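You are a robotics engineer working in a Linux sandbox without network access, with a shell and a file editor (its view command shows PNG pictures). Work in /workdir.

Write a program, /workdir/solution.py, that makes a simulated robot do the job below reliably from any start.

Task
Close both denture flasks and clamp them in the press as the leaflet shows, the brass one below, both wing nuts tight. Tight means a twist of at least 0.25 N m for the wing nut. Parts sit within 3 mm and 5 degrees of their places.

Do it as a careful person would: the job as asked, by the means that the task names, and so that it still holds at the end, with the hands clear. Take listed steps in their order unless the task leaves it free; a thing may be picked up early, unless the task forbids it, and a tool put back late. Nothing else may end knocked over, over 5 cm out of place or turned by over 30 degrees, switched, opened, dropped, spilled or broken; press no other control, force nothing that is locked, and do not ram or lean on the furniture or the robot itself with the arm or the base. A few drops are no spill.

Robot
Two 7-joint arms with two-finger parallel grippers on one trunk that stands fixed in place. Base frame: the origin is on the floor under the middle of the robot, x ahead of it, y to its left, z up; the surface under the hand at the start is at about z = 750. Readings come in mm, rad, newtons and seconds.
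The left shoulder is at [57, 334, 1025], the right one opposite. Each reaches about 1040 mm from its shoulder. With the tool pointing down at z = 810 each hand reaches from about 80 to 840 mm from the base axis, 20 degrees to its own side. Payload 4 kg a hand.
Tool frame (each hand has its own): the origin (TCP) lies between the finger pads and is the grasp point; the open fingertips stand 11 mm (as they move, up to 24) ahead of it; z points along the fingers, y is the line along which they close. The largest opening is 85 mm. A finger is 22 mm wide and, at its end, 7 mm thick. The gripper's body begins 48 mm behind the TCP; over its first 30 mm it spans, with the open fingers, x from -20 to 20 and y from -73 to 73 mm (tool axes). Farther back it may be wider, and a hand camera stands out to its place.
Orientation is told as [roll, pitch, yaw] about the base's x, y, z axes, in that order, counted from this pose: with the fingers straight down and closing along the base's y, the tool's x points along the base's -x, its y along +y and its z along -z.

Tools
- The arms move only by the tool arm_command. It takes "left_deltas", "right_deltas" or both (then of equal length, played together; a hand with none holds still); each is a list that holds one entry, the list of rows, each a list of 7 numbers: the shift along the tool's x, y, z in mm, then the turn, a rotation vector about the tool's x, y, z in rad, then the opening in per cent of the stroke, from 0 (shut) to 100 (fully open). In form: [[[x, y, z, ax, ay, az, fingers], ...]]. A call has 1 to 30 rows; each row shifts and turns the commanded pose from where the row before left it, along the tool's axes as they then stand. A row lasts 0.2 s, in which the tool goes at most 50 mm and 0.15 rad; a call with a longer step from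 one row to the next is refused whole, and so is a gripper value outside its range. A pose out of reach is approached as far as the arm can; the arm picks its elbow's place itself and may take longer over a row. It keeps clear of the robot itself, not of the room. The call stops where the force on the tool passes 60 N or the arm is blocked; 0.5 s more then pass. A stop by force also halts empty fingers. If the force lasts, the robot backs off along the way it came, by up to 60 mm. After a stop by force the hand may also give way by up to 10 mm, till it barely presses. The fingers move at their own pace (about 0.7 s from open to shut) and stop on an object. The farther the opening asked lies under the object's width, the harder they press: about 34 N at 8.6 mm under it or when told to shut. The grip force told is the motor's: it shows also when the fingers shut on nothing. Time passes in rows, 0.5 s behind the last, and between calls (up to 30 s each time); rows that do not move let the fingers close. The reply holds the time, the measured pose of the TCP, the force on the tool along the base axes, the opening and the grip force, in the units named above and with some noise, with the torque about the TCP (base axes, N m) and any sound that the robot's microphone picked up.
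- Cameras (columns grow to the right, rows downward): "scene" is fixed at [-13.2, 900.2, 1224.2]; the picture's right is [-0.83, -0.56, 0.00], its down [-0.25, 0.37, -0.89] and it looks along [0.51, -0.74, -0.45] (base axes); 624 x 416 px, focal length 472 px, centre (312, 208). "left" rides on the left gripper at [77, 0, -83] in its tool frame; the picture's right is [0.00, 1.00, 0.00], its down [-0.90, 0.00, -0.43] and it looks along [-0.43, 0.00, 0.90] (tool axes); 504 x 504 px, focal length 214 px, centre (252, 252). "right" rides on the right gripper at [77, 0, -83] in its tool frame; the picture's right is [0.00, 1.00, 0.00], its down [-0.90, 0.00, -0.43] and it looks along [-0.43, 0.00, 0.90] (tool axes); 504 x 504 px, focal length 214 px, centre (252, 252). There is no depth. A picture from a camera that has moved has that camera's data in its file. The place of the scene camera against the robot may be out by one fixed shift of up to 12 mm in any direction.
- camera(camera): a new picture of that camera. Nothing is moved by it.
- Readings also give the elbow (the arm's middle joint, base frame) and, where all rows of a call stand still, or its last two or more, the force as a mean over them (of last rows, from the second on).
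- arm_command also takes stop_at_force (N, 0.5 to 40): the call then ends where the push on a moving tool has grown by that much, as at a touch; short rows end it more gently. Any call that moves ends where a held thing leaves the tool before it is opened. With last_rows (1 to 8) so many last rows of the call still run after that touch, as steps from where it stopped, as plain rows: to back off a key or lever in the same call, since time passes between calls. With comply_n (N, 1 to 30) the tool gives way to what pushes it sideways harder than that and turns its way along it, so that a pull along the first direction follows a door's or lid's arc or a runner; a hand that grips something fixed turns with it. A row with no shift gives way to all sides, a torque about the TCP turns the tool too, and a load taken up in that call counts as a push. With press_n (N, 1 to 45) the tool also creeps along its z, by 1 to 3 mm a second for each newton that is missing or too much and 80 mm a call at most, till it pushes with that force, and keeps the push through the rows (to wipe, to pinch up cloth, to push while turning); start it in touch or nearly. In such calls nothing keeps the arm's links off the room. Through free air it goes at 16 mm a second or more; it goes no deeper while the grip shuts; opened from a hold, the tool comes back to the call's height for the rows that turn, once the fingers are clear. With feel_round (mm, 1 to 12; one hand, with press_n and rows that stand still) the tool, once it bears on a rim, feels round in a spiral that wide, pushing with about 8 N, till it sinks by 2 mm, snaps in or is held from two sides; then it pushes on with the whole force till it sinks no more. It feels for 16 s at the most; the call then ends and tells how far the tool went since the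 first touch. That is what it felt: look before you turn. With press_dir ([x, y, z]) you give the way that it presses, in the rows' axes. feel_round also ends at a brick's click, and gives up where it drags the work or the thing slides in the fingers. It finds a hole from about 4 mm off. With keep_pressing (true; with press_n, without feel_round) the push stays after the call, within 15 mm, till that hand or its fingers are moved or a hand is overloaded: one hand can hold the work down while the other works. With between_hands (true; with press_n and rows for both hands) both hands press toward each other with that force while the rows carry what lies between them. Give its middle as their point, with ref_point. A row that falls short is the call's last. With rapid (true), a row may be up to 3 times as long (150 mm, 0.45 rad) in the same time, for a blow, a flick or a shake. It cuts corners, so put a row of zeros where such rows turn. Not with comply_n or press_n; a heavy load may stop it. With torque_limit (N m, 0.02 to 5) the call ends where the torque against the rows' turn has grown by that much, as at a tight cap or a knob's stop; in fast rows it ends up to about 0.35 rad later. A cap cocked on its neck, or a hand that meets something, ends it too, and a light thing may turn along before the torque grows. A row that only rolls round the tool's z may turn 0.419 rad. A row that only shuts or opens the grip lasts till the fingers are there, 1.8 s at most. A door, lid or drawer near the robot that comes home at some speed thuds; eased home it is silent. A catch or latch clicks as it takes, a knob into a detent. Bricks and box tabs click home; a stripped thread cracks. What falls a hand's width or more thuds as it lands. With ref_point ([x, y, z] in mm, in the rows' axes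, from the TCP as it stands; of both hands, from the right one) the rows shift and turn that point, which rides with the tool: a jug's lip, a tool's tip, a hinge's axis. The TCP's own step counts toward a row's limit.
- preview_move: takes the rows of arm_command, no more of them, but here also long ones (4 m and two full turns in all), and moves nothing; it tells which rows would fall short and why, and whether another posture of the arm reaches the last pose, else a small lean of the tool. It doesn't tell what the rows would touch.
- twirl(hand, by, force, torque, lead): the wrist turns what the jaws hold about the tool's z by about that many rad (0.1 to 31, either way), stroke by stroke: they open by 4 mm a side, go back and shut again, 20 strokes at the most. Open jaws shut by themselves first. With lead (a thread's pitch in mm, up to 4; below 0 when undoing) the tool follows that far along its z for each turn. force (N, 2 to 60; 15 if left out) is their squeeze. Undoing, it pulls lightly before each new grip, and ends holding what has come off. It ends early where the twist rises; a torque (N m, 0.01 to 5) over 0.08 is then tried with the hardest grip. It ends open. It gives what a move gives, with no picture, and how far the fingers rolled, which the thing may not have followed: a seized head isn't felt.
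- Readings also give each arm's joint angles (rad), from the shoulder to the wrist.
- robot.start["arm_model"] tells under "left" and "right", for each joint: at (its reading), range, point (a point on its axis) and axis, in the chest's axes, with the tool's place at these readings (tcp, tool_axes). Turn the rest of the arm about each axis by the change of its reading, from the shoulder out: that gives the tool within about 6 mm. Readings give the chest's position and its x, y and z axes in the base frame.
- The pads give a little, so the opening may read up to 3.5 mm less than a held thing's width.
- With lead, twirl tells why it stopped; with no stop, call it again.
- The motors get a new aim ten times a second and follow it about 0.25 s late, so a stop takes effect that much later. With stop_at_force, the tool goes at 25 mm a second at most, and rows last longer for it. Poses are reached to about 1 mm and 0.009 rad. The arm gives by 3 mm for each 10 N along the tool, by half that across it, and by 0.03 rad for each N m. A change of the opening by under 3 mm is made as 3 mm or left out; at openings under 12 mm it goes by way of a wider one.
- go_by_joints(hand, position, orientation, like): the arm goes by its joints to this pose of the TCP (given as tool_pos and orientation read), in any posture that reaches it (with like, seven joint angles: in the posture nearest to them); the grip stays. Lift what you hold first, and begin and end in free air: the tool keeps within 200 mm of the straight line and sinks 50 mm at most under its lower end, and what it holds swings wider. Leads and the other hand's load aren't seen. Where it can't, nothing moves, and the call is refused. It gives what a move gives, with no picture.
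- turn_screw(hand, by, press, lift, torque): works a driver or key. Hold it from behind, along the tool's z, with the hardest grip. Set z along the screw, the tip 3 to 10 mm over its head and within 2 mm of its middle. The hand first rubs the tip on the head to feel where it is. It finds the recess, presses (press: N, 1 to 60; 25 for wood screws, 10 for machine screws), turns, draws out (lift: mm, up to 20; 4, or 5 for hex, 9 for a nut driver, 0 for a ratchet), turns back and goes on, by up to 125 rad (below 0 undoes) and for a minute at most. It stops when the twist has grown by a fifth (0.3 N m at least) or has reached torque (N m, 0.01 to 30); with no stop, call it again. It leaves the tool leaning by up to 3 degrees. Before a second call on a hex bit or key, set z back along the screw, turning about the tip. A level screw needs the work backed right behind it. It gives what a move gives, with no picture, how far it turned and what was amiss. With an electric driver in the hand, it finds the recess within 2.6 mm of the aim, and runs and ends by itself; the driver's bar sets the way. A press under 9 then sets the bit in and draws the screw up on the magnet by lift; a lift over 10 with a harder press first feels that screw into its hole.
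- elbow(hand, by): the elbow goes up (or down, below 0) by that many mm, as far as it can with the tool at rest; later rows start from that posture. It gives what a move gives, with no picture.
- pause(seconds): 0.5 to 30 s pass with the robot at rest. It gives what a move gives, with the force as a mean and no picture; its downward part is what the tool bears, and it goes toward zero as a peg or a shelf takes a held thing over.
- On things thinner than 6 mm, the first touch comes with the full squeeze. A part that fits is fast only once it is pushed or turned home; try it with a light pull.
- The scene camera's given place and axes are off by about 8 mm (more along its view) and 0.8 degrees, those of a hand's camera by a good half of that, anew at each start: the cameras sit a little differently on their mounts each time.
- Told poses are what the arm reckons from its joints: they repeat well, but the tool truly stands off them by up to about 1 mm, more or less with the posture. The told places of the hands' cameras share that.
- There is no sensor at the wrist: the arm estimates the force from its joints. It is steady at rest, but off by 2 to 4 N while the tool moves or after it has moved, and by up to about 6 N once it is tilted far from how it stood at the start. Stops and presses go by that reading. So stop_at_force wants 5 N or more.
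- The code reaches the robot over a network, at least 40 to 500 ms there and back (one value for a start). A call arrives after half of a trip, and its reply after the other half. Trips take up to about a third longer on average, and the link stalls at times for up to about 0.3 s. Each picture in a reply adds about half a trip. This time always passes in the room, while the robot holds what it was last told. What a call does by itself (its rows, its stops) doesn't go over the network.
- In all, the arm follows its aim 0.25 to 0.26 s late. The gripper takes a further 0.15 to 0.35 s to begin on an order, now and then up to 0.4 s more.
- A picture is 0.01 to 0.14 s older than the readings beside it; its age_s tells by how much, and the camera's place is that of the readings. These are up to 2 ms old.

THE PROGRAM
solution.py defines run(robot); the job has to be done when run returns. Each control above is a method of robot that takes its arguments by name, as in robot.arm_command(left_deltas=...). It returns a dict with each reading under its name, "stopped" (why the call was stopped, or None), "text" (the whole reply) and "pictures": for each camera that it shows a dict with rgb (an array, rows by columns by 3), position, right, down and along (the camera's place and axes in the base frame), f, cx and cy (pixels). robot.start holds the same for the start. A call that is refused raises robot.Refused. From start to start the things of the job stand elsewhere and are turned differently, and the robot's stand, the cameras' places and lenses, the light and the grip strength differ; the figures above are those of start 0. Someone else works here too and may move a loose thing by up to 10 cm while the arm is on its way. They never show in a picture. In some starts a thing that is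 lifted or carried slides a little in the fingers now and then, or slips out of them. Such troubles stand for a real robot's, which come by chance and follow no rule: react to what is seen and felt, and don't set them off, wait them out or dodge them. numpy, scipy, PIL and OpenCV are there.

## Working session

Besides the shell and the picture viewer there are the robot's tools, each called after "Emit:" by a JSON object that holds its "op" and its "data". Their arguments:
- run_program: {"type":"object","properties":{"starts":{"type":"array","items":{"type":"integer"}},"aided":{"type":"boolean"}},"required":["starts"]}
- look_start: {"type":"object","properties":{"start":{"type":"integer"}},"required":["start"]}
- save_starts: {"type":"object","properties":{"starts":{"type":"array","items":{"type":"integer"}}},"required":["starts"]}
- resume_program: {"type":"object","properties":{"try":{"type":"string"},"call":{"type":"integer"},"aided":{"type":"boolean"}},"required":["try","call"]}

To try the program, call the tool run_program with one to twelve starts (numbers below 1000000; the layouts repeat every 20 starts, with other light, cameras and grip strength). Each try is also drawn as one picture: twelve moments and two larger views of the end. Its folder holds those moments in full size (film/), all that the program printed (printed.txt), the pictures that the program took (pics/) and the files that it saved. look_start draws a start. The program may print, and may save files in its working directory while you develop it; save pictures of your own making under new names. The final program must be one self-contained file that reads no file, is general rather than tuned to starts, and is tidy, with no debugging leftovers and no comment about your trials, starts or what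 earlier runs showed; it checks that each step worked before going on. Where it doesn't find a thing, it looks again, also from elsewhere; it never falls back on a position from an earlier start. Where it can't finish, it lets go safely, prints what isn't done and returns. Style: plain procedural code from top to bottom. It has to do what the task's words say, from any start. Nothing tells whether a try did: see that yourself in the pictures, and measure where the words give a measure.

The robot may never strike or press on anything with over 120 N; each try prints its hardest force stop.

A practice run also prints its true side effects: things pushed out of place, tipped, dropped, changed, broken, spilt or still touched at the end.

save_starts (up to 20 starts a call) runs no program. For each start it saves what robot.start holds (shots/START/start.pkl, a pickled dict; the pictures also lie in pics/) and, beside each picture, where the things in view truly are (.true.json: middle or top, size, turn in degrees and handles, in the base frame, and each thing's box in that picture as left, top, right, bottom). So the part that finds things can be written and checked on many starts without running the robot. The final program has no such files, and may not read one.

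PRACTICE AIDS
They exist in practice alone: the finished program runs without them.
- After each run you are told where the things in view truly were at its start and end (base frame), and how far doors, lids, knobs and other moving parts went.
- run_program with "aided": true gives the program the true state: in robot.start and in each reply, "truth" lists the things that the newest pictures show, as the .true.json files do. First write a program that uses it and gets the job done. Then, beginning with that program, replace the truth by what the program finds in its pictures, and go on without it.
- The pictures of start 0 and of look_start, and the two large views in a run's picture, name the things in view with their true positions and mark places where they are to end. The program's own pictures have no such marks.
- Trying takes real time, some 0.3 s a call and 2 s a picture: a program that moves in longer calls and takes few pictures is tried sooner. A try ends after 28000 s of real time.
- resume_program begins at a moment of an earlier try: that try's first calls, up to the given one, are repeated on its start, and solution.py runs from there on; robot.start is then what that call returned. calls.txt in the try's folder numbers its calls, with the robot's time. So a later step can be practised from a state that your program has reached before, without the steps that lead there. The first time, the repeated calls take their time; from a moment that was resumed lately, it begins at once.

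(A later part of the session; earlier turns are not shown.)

```bash
cd /workdir && cat src/7_job.py src/6_handling.py
```

```text
# ---------------------------------------------------------------- the job

def list_parts():
    """The parts in the leaflet's order, each with its place in the press."""
    parts, z = [], BASE_HEIGHT
    for metal, colour in (("brass", "brass"), ("alloy", "grey")):
        for kind in FLASK:
            parts.append((f"{metal} {kind}", kind, colour, shift(z=z)))
            z += HEIGHT[kind]
    parts.append(("bar", "bar", "blue", shift(z=z)))
    for kind, colour, foot in (("spring", "brass", z + HEIGHT["bar"]), ("nut", "grey", POST_HEIGHT - 3)):
        parts += [(f"{order} {kind}", kind, colour, shift(x, 0, foot)) for order, x in zip(("first", "second"), POSTS)]
    return [dict(name=name, kind=kind, colour=colour, place=place, frame=None, done=False,
                 guesses=[], tried=[], troubles=0, troubled_at_seat=False) for name, kind, colour, place in parts]


def move_part(thing):
    """Find the part and take it to its place, or to a spot from which that can be done."""
    kind, views = thing["kind"], find(thing)
    if not sits_on(thing, seat_of(thing)):
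        plan = choose(thing, seats_for(thing), makeshift=False)
        direct = plan is not None
        if not direct and len(thing["tried"]) < 3:
            plan = choose(thing, free_spots(thing), makeshift=True)
        if plan is None:
            return push_clear(thing)
        hand, thing["frame"], grip, seat = plan
        pick_up(hand, thing, grip, views)
        if not direct:
            return turn_over(hand, thing, seat) if grip["after"] else set_aside(hand, thing, seat)
        set_in_press(hand, thing, seat)
        if kind == "nut":
            run_down(hand, thing)
            return leave_nut(hand)
        release(hand)
        if settle(thing, [look(hand)]) < 0.6 * SURE[kind] or not sits_on(thing, seat):
            raise Trouble("it does not lie right")
    yaw = yaw_of(inv(seat_of(thing)) @ thing["frame"]) if kind == "nut" else 0
    thing.update(done=True, frame=seat_of(thing) @ turn(z=yaw))


def attempt(step, thing):
    """Run the step. After a trouble, get the hands free; after two, look at everything anew."""
    try:
        if STATE["stale"]:
            look_again(470)
        return step(thing)
    except Trouble as trouble:
        print(f"{thing['name']}: {trouble}")
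        thing["troubles"] += 1
        thing["troubled_at_seat"] = thing["frame"] is not None and is_near_seat(thing)
        STATE["stale"] |= thing["troubles"] % 2 == 0
        let_go()


def install(thing):
    for _ in range(14):
        attempt(move_part, thing)
        if thing["done"]:
            return
    raise Trouble(f"the {thing['name']} could not be put in place")


def clamp(nuts):
    """Tighten the nuts in turn, till neither gives any more."""
    for _ in range(10):
        if all([attempt(tighten, nut) for nut in nuts]):
            return
    raise Trouble("the nuts could not be tightened")


def prepare(robot, parts):
    STATE.update(robot=robot, reply=robot.start, held=None, busy=None, stale=False, table=GRID[[0, -1], [0, -1]],
                 press=dict(kind="press", colour="blue", frame=None))
    THINGS[:] = [STATE["press"], *parts]
    for hand in REST:
        AIM[hand], OPENING[hand], MOUNT[hand] = pose_of(hand, tool(hand)), OPEN, np.eye(4)


def run(robot):
    parts = list_parts()
    prepare(robot, parts)
    try:
        go_to_rest_by_joints("right")
        go_to_rest_by_joints("left")
        views = find_press()
        find_furniture(views)
        take_stock(views)
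        for thing in parts:
            install(thing)
        clamp(parts[:-3:-1])
        print("Both flasks are clamped in the press and both nuts are tight.")
    except (Trouble, NotFound) as trouble:
        undone = [thing["name"] for thing in parts if not thing["done"]] + ["tightening the nuts"]
        print(f"Stopped: {trouble}. Not done: {', '.join(undone)}.")
    for hand in REST:
        with contextlib.suppress(Trouble):
            rest(hand)


# ---------------------------------------------------------------- taking and setting down

def pose_near(hand, frame):
    return pose_of(hand, frame, AIM[hand][3])


def back_off(hand):
    move(hand, pose_near(hand, frame_of(AIM[hand]) @ shift(z=-APPROACH)), speed=15)


def holds(hand, grip):
    return max(grip["width"] - 5, grip["shut"] + 1.2) < finger_gap(hand) < grip["width"] + 4


def pick_up(hand, thing, grip, views):
    kind = thing["kind"]
    thing["tried"].append((hand, grip["frame"]))
    make_room_for(hand)
    set_fingers(hand, grip["opening"])
    travel(hand, pose_of(hand, thing["frame"] @ grip["frame"] @ shift(z=-APPROACH)))
    view = look(hand)
    frame, score = fit(kind, thing["frame"], [view], others_than(thing), freedom(3, 3, 1, 0.02, 0.02, 0.05), (2, 1.2))
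    if score < 0.6 * SURE[kind] or norm(frame[:3, 3] - thing["frame"][:3, 3]) > 4:
        thing["tried"].clear()
        raise Trouble("it has been moved")
    settle(thing, views + [view])
    goal = pose_near(hand, thing["frame"] @ grip["frame"])
    STATE.update(busy=hand, opening=grip["opening"])
    if touch(hand, goal) and norm(AIM[hand][:3] - goal[:3]) > 2.5:
        raise Trouble("the fingers met something")
    set_fingers(hand, grip["shut"])
    if not holds(hand, grip):
        raise Trouble("the grip missed")
    STATE["held"] = thing
    thing.update(grip=grip, held=inv(tool(hand)) @ thing["frame"])
    if grip["by_ear"]:          # a heavy part swings down in the fingers: let it roll on its far ear, not drag
        angles = np.arange(0, max(1.15 - abs(thing["frame"][2, 1]) * 1.2, 0.05), 0.1)
        arc = [pose_near(hand, swung(thing["frame"], grip, angle)) for angle in angles]
        arc[1:] = [pose for pose in arc[1:]
                   if strain(hand, raised(pose, 25)) < math.inf and wall_room(pose, hand_cloud(grip["width"])) > 8]
        move(hand, *arc, speed=10)
    move(hand, raised(AIM[hand], 25), speed=10)
    see_held(hand, thing)


def see_held(hand, thing, strict=True):
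    """Look how the thing lies in the fingers. Returns the view."""
    kind, grip, view = thing["kind"], thing["grip"], look(hand)
    if finger_gap(hand) < 2:
        lose(hand)
    if not holds(hand, grip):
        raise Trouble("it has shifted in the fingers")
    axes, others = view["tool"], others_than(thing)
    roll = 0.002 if kind == "bar" else 0.05     # the pads hold the bar's flat sides square
    prior = freedom(*(1, 0.5, 0.5, 0.005, 0.01, 0.03) if kind in SMALL else (8, 4, 8, roll, 0.15, 0.1), axes=axes)
    stayed = fit(kind, axes @ thing["held"], [view], others, prior, (2, 1.5, 1.2))
    swings = np.arange(-1.6, 0.9 if grip["after"] else 0.1, 0.08) if grip["by_ear"] else np.arange(-0.24, 0.25, 0.08)
    frames = [axes @ about(grip["pivot"], turn(y=swing)) @ inv(grip["frame"]) for swing in swings]
    offsets = np.mgrid[-8:9:2, -4:5:2, -8:9:2].reshape(3, -1).T @ axes[:3, :3].T
    slid = match(kind, frames, offsets, [view], others, prior, 3)
    frame, score = slid if slid[1] > stayed[1] + 0.1 else stayed
    if score > 0.6 * SURE[kind]:
        thing["held"] = inv(axes) @ frame
    elif strict:
        raise Trouble("it has turned in the fingers")
    thing["frame"] = view["tool"] @ thing["held"]
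    return view


def way_down(thing, seat):
    """The tool's frames from the first touch of the held thing till it lies on the seat."""
    kind, grip, held = thing["kind"], thing["grip"], thing["held"]
    axis = np.cross(held[:3, 2], grip["frame"][2, :3])
    angle = math.atan2(norm(axis), held[:3, 2] @ grip["frame"][2, :3])
    if angle > 0.07 and not grip["by_ear"]:
        return [seat @ inv(held)]
    level = about(held[:3, 3] if kind in SMALL else grip["pivot"], turn(*axis * angle / (norm(axis) + 1e-9))) @ held
    if angle < 0.07:
        return [seat @ inv(level)]
    return [swung(seat, dict(grip, frame=inv(level)), swing, 2.5) for swing in np.linspace(angle, 0, 12)]


def hover_over(hand, thing, seat):
    kind, grip, way = thing["kind"], thing["grip"], way_down(thing, seat)
    goal, load = raised(pose_of(hand, way[0]), clearance(kind, seat)), load_of(kind, thing["held"])
    if grip["by_ear"] and (len(way) > 1 or thing["colour"] == "brass"):
        load = swinging_load(kind, grip, (0, 0.5, 1, 1.5))
        goal[2] = seat[2, 3] + 2 * EAR + 34
    travel(hand, goal, load)


def refit_press(view):
    """Correct the press's frame, with all that sits in it, by this view. Returns the correction."""
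    press = STATE["press"]
    if len(visible_edges(view, SHAPES["press"], press["frame"], others_than(press))[0]) < 80:
        return np.eye(4)
    prior = freedom(1, 1, 0.02, 1e-4, 1e-4, 0.008)
    frame, score = fit("press", press["frame"], [view], others_than(press), prior, (3, 2, 1.2))
    if score < 0.7 * SURE["press"]:
        STATE["stale"] = True
        raise Trouble("the press is not where it was")
    return shift_press(frame)


def sits_on(thing, seat):
    """Whether the thing's frame is that of the seat, as near as pictures tell."""
    kind = thing["kind"]
    error = inv(seat) @ thing["frame"]
    x, y, z = middle_of(kind, error) - SHAPES[kind]["middle"]
    if kind in SMALL:
        return math.hypot(x, y) < 5 and (-4 < z < 10 if kind == "spring" else -14 < z < 4)
    return (math.hypot(x, y) < (3 if kind in FLASK else 5) and abs(z) < 2.5 and tilt_of(error) < 0.05
            and abs(wrap(yaw_of(error), 2 * PI if kind == "bottom" else PI)) < 0.07)


def feel_home(hand):
    """Feel round, pressing lightly, till the held thing sinks onto its pins or posts."""
    command(hand, [AIM[hand]] * 2, press_n=8, feel_round=3, press_dir=(-tool(hand)[2, :3]).tolist())


def lower_onto(hand, thing, seat):
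    way = [pose_near(hand, frame) for frame in way_down(thing, seat)]
    move(hand, raised(way[0], clearance(thing["kind"], seat)), speed=15)
    touch(hand, *way, raised(way[-1], -3), force=9)


def release(hand):
    thing, STATE["held"] = STATE["held"], None
    thing["frame"] = tool(hand) @ thing["held"]
    set_fingers(hand, min(round(finger_gap(hand)) + 8, OPEN))
    back_off(hand)
    STATE["busy"] = None


def set_aside(hand, thing, spot):
    hover_over(hand, thing, spot)
    see_held(hand, thing, strict=False)
    lower_onto(hand, thing, spot)
    release(hand)
    thing["tried"].clear()


def turn_over(hand, thing, spot):
    """Swing the held part down under the hand, stand it on its far ear and lay it down the other way up."""
    grip, angles = thing["grip"]["after"], np.linspace(PI / 2, 0, 15)
    load = swinging_load(thing["kind"], thing["grip"], (0, 0.6, 1.2))
    travel(hand, raised(pose_of(hand, swung(spot, grip, PI / 2)), 25), load)
    way = [pose_near(hand, swung(spot, grip, angle)) for angle in angles]
    touch(hand, raised(way[0], -12), force=6)
    move(hand, *[raised(pose, AIM[hand][2] - way[0][2]) for pose in way[1:7]], speed=4.5,
         press_n=12, press_dir=(-tool(hand)[2, :3]).tolist())
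    touch(hand, *way[7:], force=15)
    thing["held"] = inv(grip["frame"])
    release(hand)
    thing["tried"].clear()


def push_clear(thing):
    """Push a thing that no grip gets hold of out into the open."""
    thing["tried"].clear()
    plan = choose_push(thing)
    if plan is None:
        raise Trouble("there is no way to take it")
    hand, start, way = plan
    make_room_for(hand)
    set_fingers(hand, 0)
    travel(hand, raised(pose_of(hand, start), APPROACH))
    STATE.update(busy=hand, opening=0)
    if touch(hand, pose_near(hand, start)):
        raise Trouble("the fingers met something")
    touch(hand, pose_near(hand, way @ start), force=10)
    thing["frame"] = way @ thing["frame"]
    move(hand, raised(AIM[hand], APPROACH), speed=15)
    STATE["busy"] = None


def set_in_press(hand, thing, seat):
    if thing["kind"] == "nut":      # leave the wrist room for the first turn
        seat = seat @ turn(z=STROKE / 2 - twist_of(hand, pose_of(hand, seat @ inv(thing["held"]))))
    for _ in range(4):
        hover_over(hand, thing, seat)
        seat = refit_press(see_held(hand, thing)) @ seat
        lower_onto(hand, thing, seat)
        see_held(hand, thing)
        if thing["kind"] == "nut" or not sits_on(thing, seat):
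            feel_home(hand)
            see_held(hand, thing)
        if sits_on(thing, seat) and (thing["kind"] != "nut" or start_thread(hand, thing)):
            return
        lift = pose_of(hand, way_down(thing, seat)[0])[2] + clearance(thing["kind"], seat) - AIM[hand][2]
        if touch(hand, raised(AIM[hand], lift), force=10):
            raise Trouble("it is stuck")
        see_held(hand, thing)
    raise Trouble("it does not go into its place")


def is_fast(hand):
    """Pull lightly, and tell whether the held thing stays behind."""
    start = pose_near(hand, tool(hand))
    move(hand, raised(start, 3.5))
    pulled = tool(hand)[2, 3]
    move(hand, start)
    return pulled - tool(hand)[2, 3] < 1


def put_down(hand, thing):
    """Set the held thing down where it can be taken again, unless it is fast where it is."""
    grip = dict(thing["grip"], width=round(finger_gap(hand)))
    thing.update(grip=grip, frame=tool(hand) @ thing["held"])
    if not (is_near_seat(thing) and is_fast(hand)):
        poses = [(pose_of(hand, spot @ grip["frame"]), spot, cost) for spot, cost in free_spots(thing)]
        ways = [(cost + strain(hand, pose) + 2 * norm(pose[4:]), spot)
                for pose, spot, cost in poses if norm(pose[4:]) < 1]
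        for _, spot in sorted(ways, key=lambda way: way[0])[:3]:
            with contextlib.suppress(Trouble):
                return STATE["held"] and set_aside(hand, thing, spot)
        touch(hand, raised(AIM[hand], TABLE - 3 - lowest_point(thing["kind"], tool(hand) @ thing["held"])))
    release(hand)


def let_go():
    """After a trouble: set down what is held, and draw the hand clear."""
    hand = STATE["busy"]
    with contextlib.suppress(Trouble):
        if STATE["held"]:
            put_down(hand, STATE["held"])
    with contextlib.suppress(Trouble):
        if STATE["busy"]:
            STATE.update(held=None, busy=None)
            set_fingers(hand, max(STATE["opening"], min(round(finger_gap(hand)) + 8, OPEN)))
            back_off(hand)


# ---------------------------------------------------------------- the wing nuts
# A nut on its post is only ever turned forward: turned back, it would take the loose press with it.

PITCH, STROKE = 1.5, PI
SPRING_TOP = TABLE + STACK_TOP + HEIGHT["bar"] + HEIGHT["spring"]
NUT_GRIP, PAST_WINGS = pinch((0, 0, 4.5), 0, 21), 62
TIGHT = 0.6     # N m as the arm reads it, which is up to 0.3 more than the nut gets


def screwed(frame, angle):
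    return frame @ shift(z=-PITCH * angle / (2 * PI)) @ turn(z=-angle)


def twist_nut(hand, nut, turning):
    """Turn the held nut down to the end of the wrist's stroke. Tells whether it got tight first."""
    start, grip = AIM[hand][3], inv(nut["frame"]) @ frame_of(AIM[hand])
    angles = np.linspace(0, twist_of(hand, AIM[hand]) + STROKE / 2, 9)[1:]
    tight = move(hand, *[pose_of(hand, screwed(nut["frame"], angle) @ grip, start - angle) for angle in angles],
                 turning=turning, torque_limit=TIGHT)
    nut["frame"] = screwed(nut["frame"], start - AIM[hand][3])
    return tight


def start_thread(hand, nut):
    """Give the nut its first turn, and tell whether it then holds against a pull."""
    AIM[hand] = pose_near(hand, tool(hand))
    nut["frame"] = shift(*nut["frame"][:2, 3], TABLE + nut["place"][2, 3]) @ turn(z=yaw_of(nut["frame"]))
    twist_nut(hand, nut, 0.14)
    if is_fast(hand):
        STATE["held"], nut["done"] = None, True
    return nut["done"]


def beside_wings(hand, nut):
    """The pose to take the nut in, with the wrist near the start of its stroke."""
    pose = pose_of(hand, nut["frame"] @ NUT_GRIP["frame"])
    twist = twist_of(hand, pose)
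    return pose + (0, 0, 0, 0.6 + wrap(twist - 0.6, PI) - twist, 0, 0)


def take_nut(hand, nut):
    set_fingers(hand, PAST_WINGS)
    pose = beside_wings(hand, nut)
    move(hand, np.r_[AIM[hand][:3], pose[3], AIM[hand][4:]], turning=0.4)
    move(hand, pose, speed=10)
    set_fingers(hand, 0)
    if not 16 < finger_gap(hand) < 36:
        raise Trouble("the grip on the nut missed")


def leave_nut(hand):
    set_fingers(hand, PAST_WINGS)
    back_off(hand)
    STATE["busy"] = None


def run_down(hand, nut):
    """Turn the nut down till it is just over its spring."""
    while nut["frame"][2, 3] > SPRING_TOP + PITCH:
        take_nut(hand, nut)
        if twist_nut(hand, nut, 0.4):
            break


def tighten(nut):
    """Give the nut up to two strokes on its spring. Tells whether it was tight already."""
    hand = min(SHOULDER, key=lambda side: strain(side, raised(beside_wings(side, nut), APPROACH)))
    make_room_for(hand)
    set_fingers(hand, PAST_WINGS)
    travel(hand, raised(beside_wings(hand, nut), 30))
    view = look(hand)
    refit_press(view)
    frame, score = match("nut", [nut["frame"] @ turn(z=lag) for lag in np.arange(-0.3, 1, 0.15)], offset_grid(2, 1),
                         [view], others_than(nut), freedom(1, 1, 0.02, 1e-4, 1e-4, 0.2))
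    if score < 0.6 * SURE["nut"]:
        raise Trouble("it is not seen on its post")
    nut["frame"] = shift(*frame[:2, 3], nut["frame"][2, 3]) @ turn(z=yaw_of(frame))
    before = nut["frame"][2, 3]
    STATE.update(busy=hand, opening=PAST_WINGS)
    run_down(hand, nut)
    for _ in range(2):
        take_nut(hand, nut)
        tight = twist_nut(hand, nut, 0.14)
        if tight:
            break
    leave_nut(hand)
    return tight and before - nut["frame"][2, 3] < PITCH / 5
```

```bash
cd /workdir && cat > /tmp/sh.py <<'E'
import cv2,glob,sys,numpy as np
run=sys.argv[1]; ns=[int(x) for x in sys.argv[3:]]
ims=[]
for n in ns:
    f=glob.glob(f'/workdir/runs/{run}/pics/{n:03d}_*.png')[0]
    im=cv2.imread(f); im=cv2.resize(im[60:460,52:452],(400,400)); cv2.putText(im,f.split('/')[-1][:-4],(4,16),0,.55,(0,0,255),2); ims.append(im)
while len(ims)%4: ims.append(np.zeros_like(ims[0]))
cv2.imwrite(f'/workdir/view/{sys.argv[2]}.png',np.vstack([np.hstack(ims[i:i+4]) for i in range(0,len(ims),4)]))
E
python3 /tmp/sh.py 067_start174 a 58 61 64 68 72 74 78 82 86 89 93 96; python3 /tmp/sh.py 067_start174 b 99 102 108 111 115 119 123 125 131 136 138 141;  python3 /tmp/sh.py 067_start174 c 144 149 151 157 161 163 166 170 174 176 180 185; ls runs/067_start174/film
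```

```text
00_0s.png
01_31s.png
02_73s.png
03_128s.png
04_188s.png
05_236s.png
06_340s.png
07_426s.png
08_586s.png
09_721s.png
10_944s.png
11_1001s.png
```

View /workdir/view/a.png

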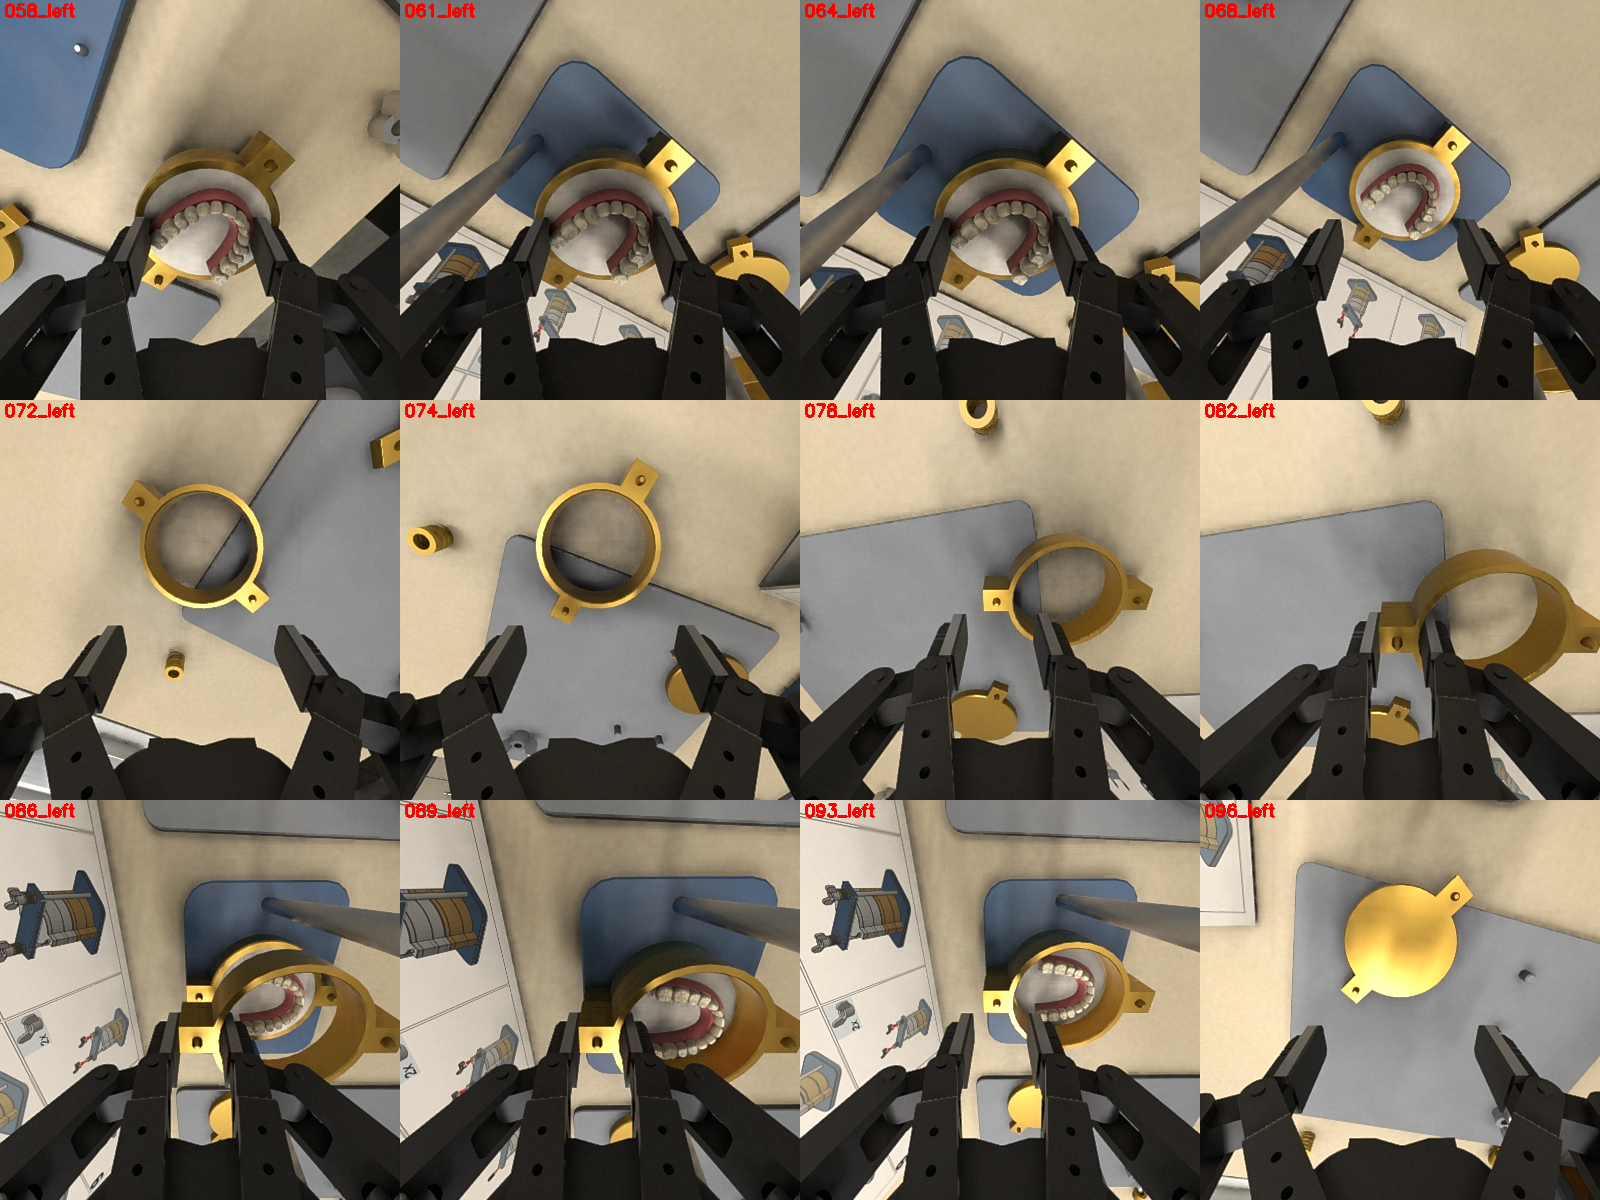

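View /workdir/view/b.png

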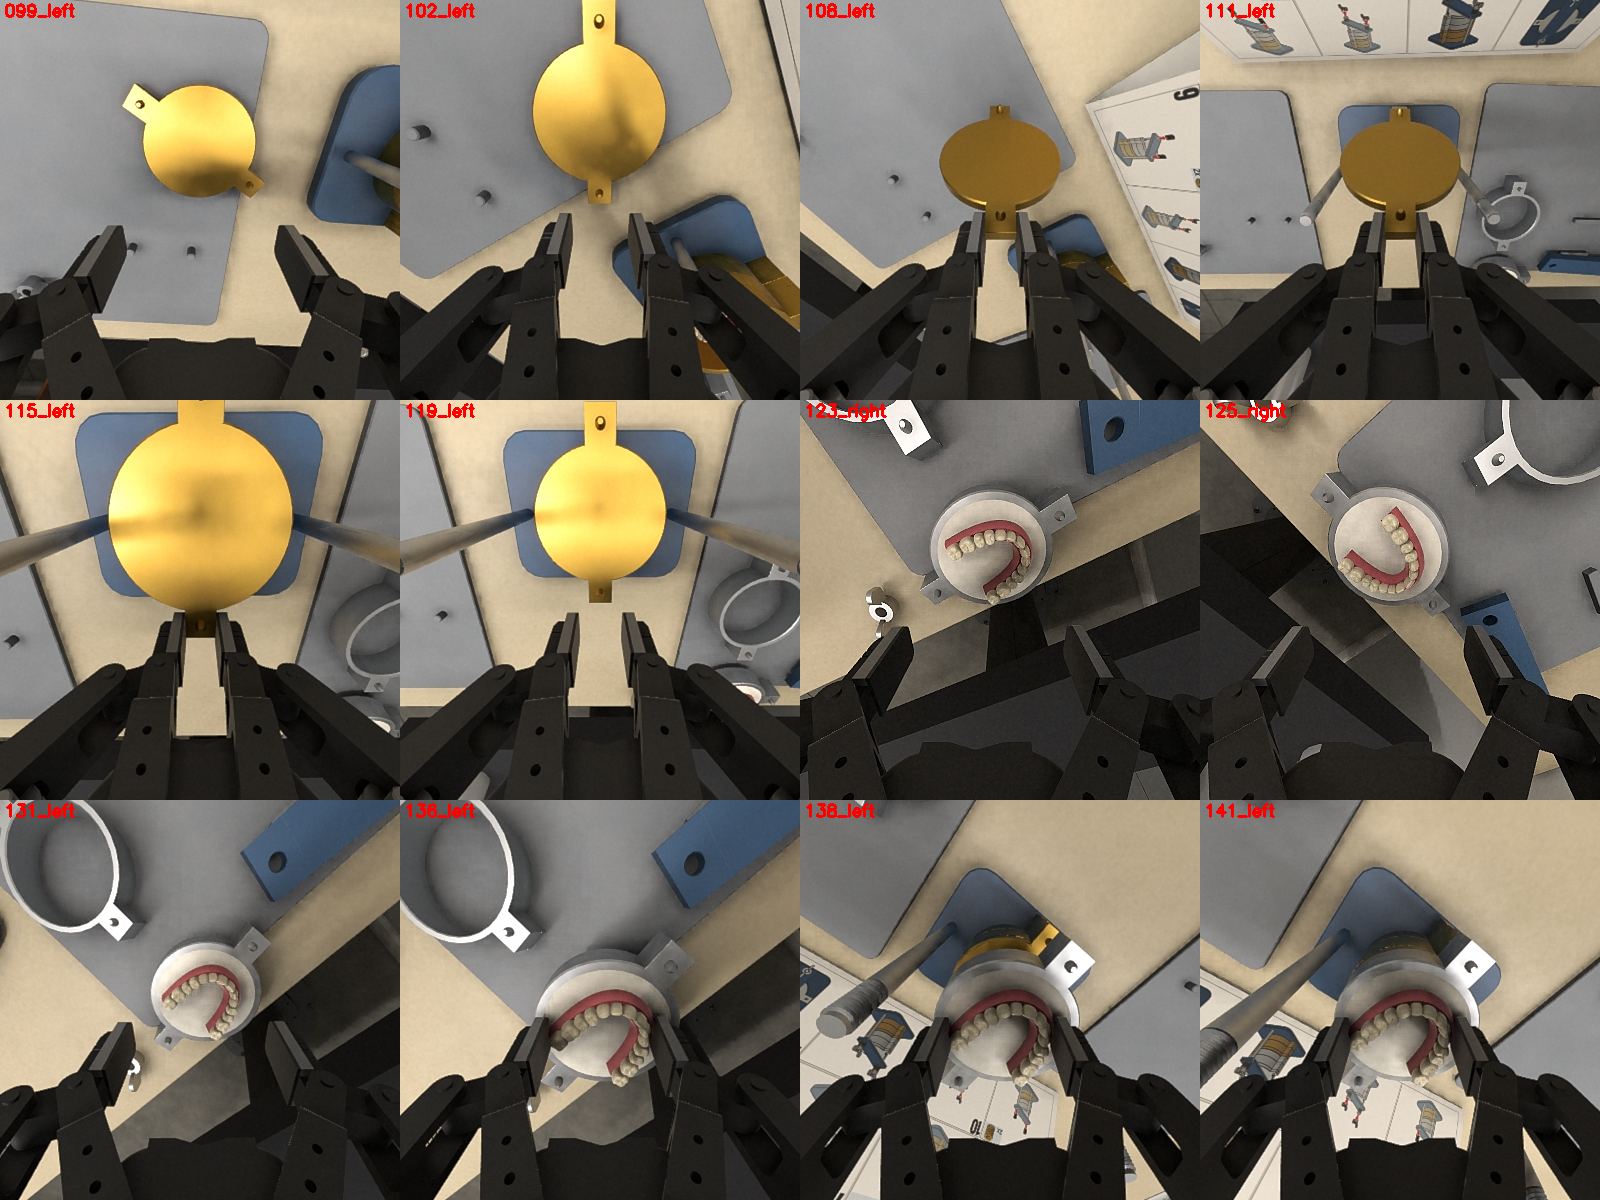

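View /workdir/view/c.png

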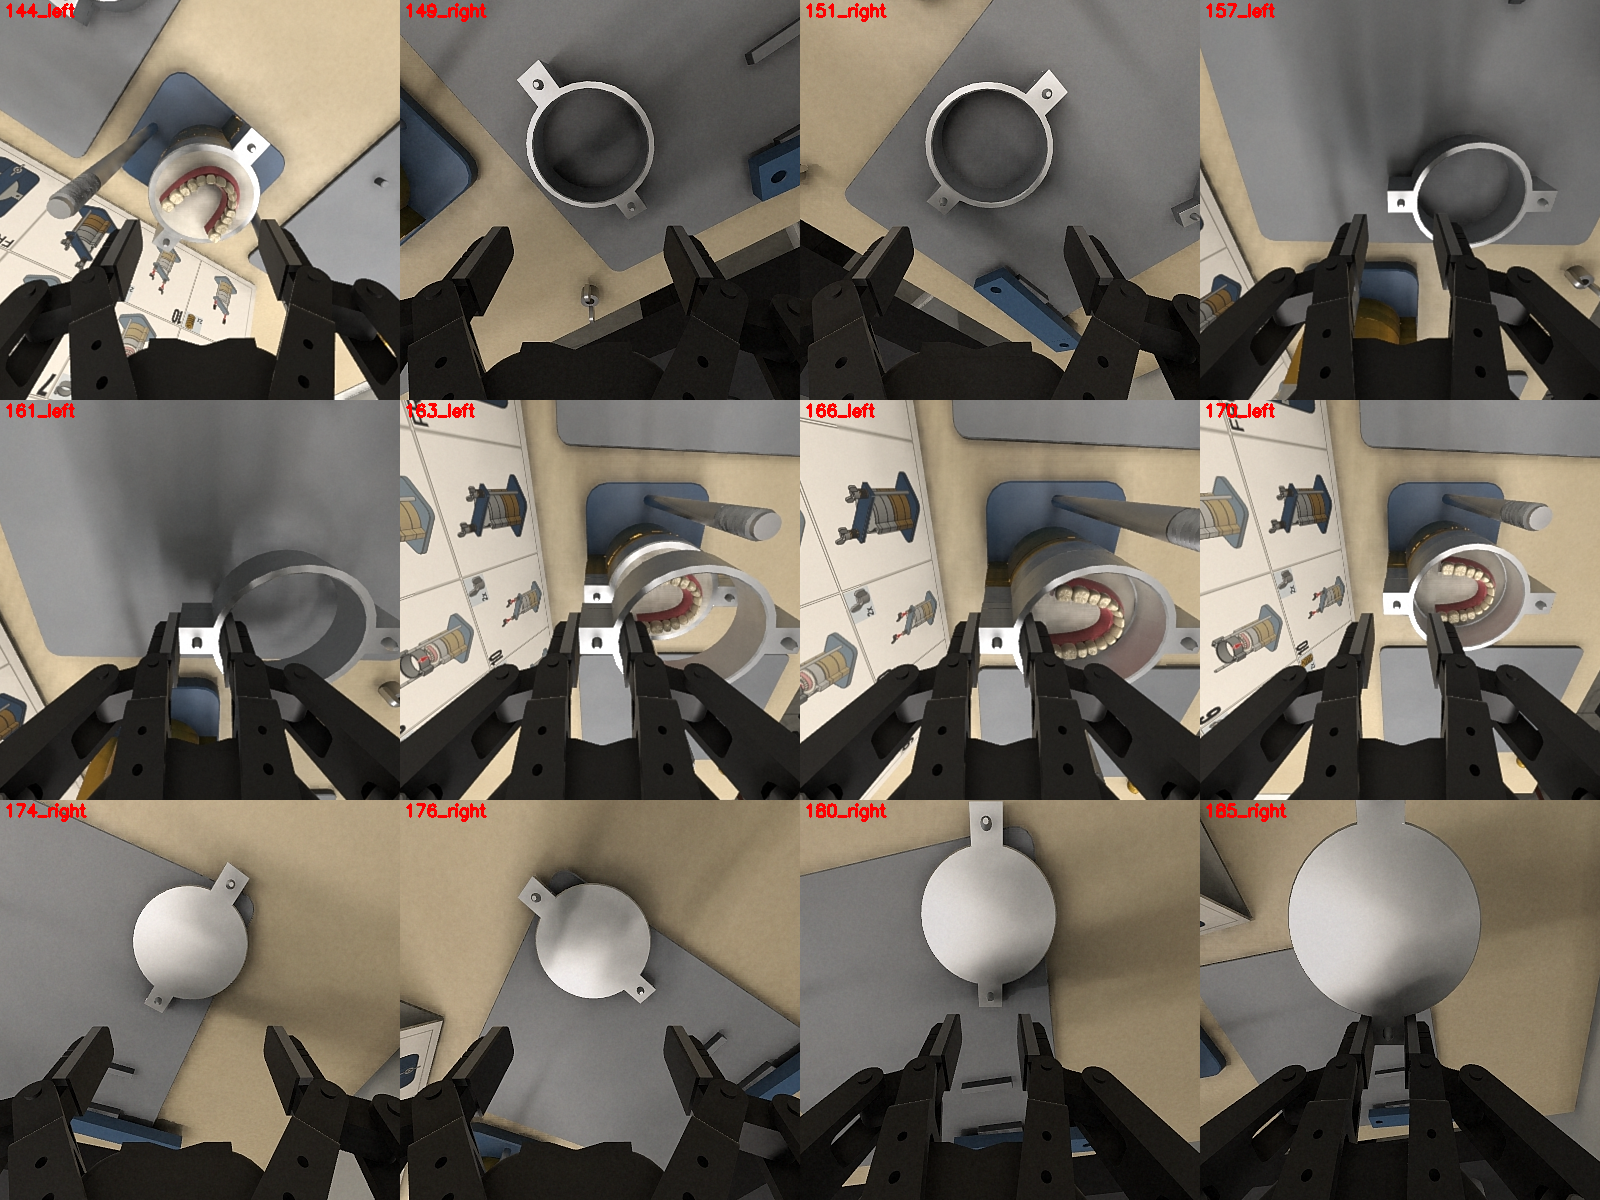

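```bash
cd /workdir && python3 /tmp/sh.py 067_start174 a 188 191 194 203 207 211 214 217 222 228 232 234; python3 /tmp/sh.py 067_start174 b 238 241 244 246 249 254 257 260 262 265 269 272;  python3 /tmp/sh.py 067_start174 c 274 276 278 282 284 286 288 291 293 295 301 308; python3 /tmp/sh.py 067_start174 d 311 313 315 320 330 333 337 339 342 347 349 352
```

```text
(no output)
```

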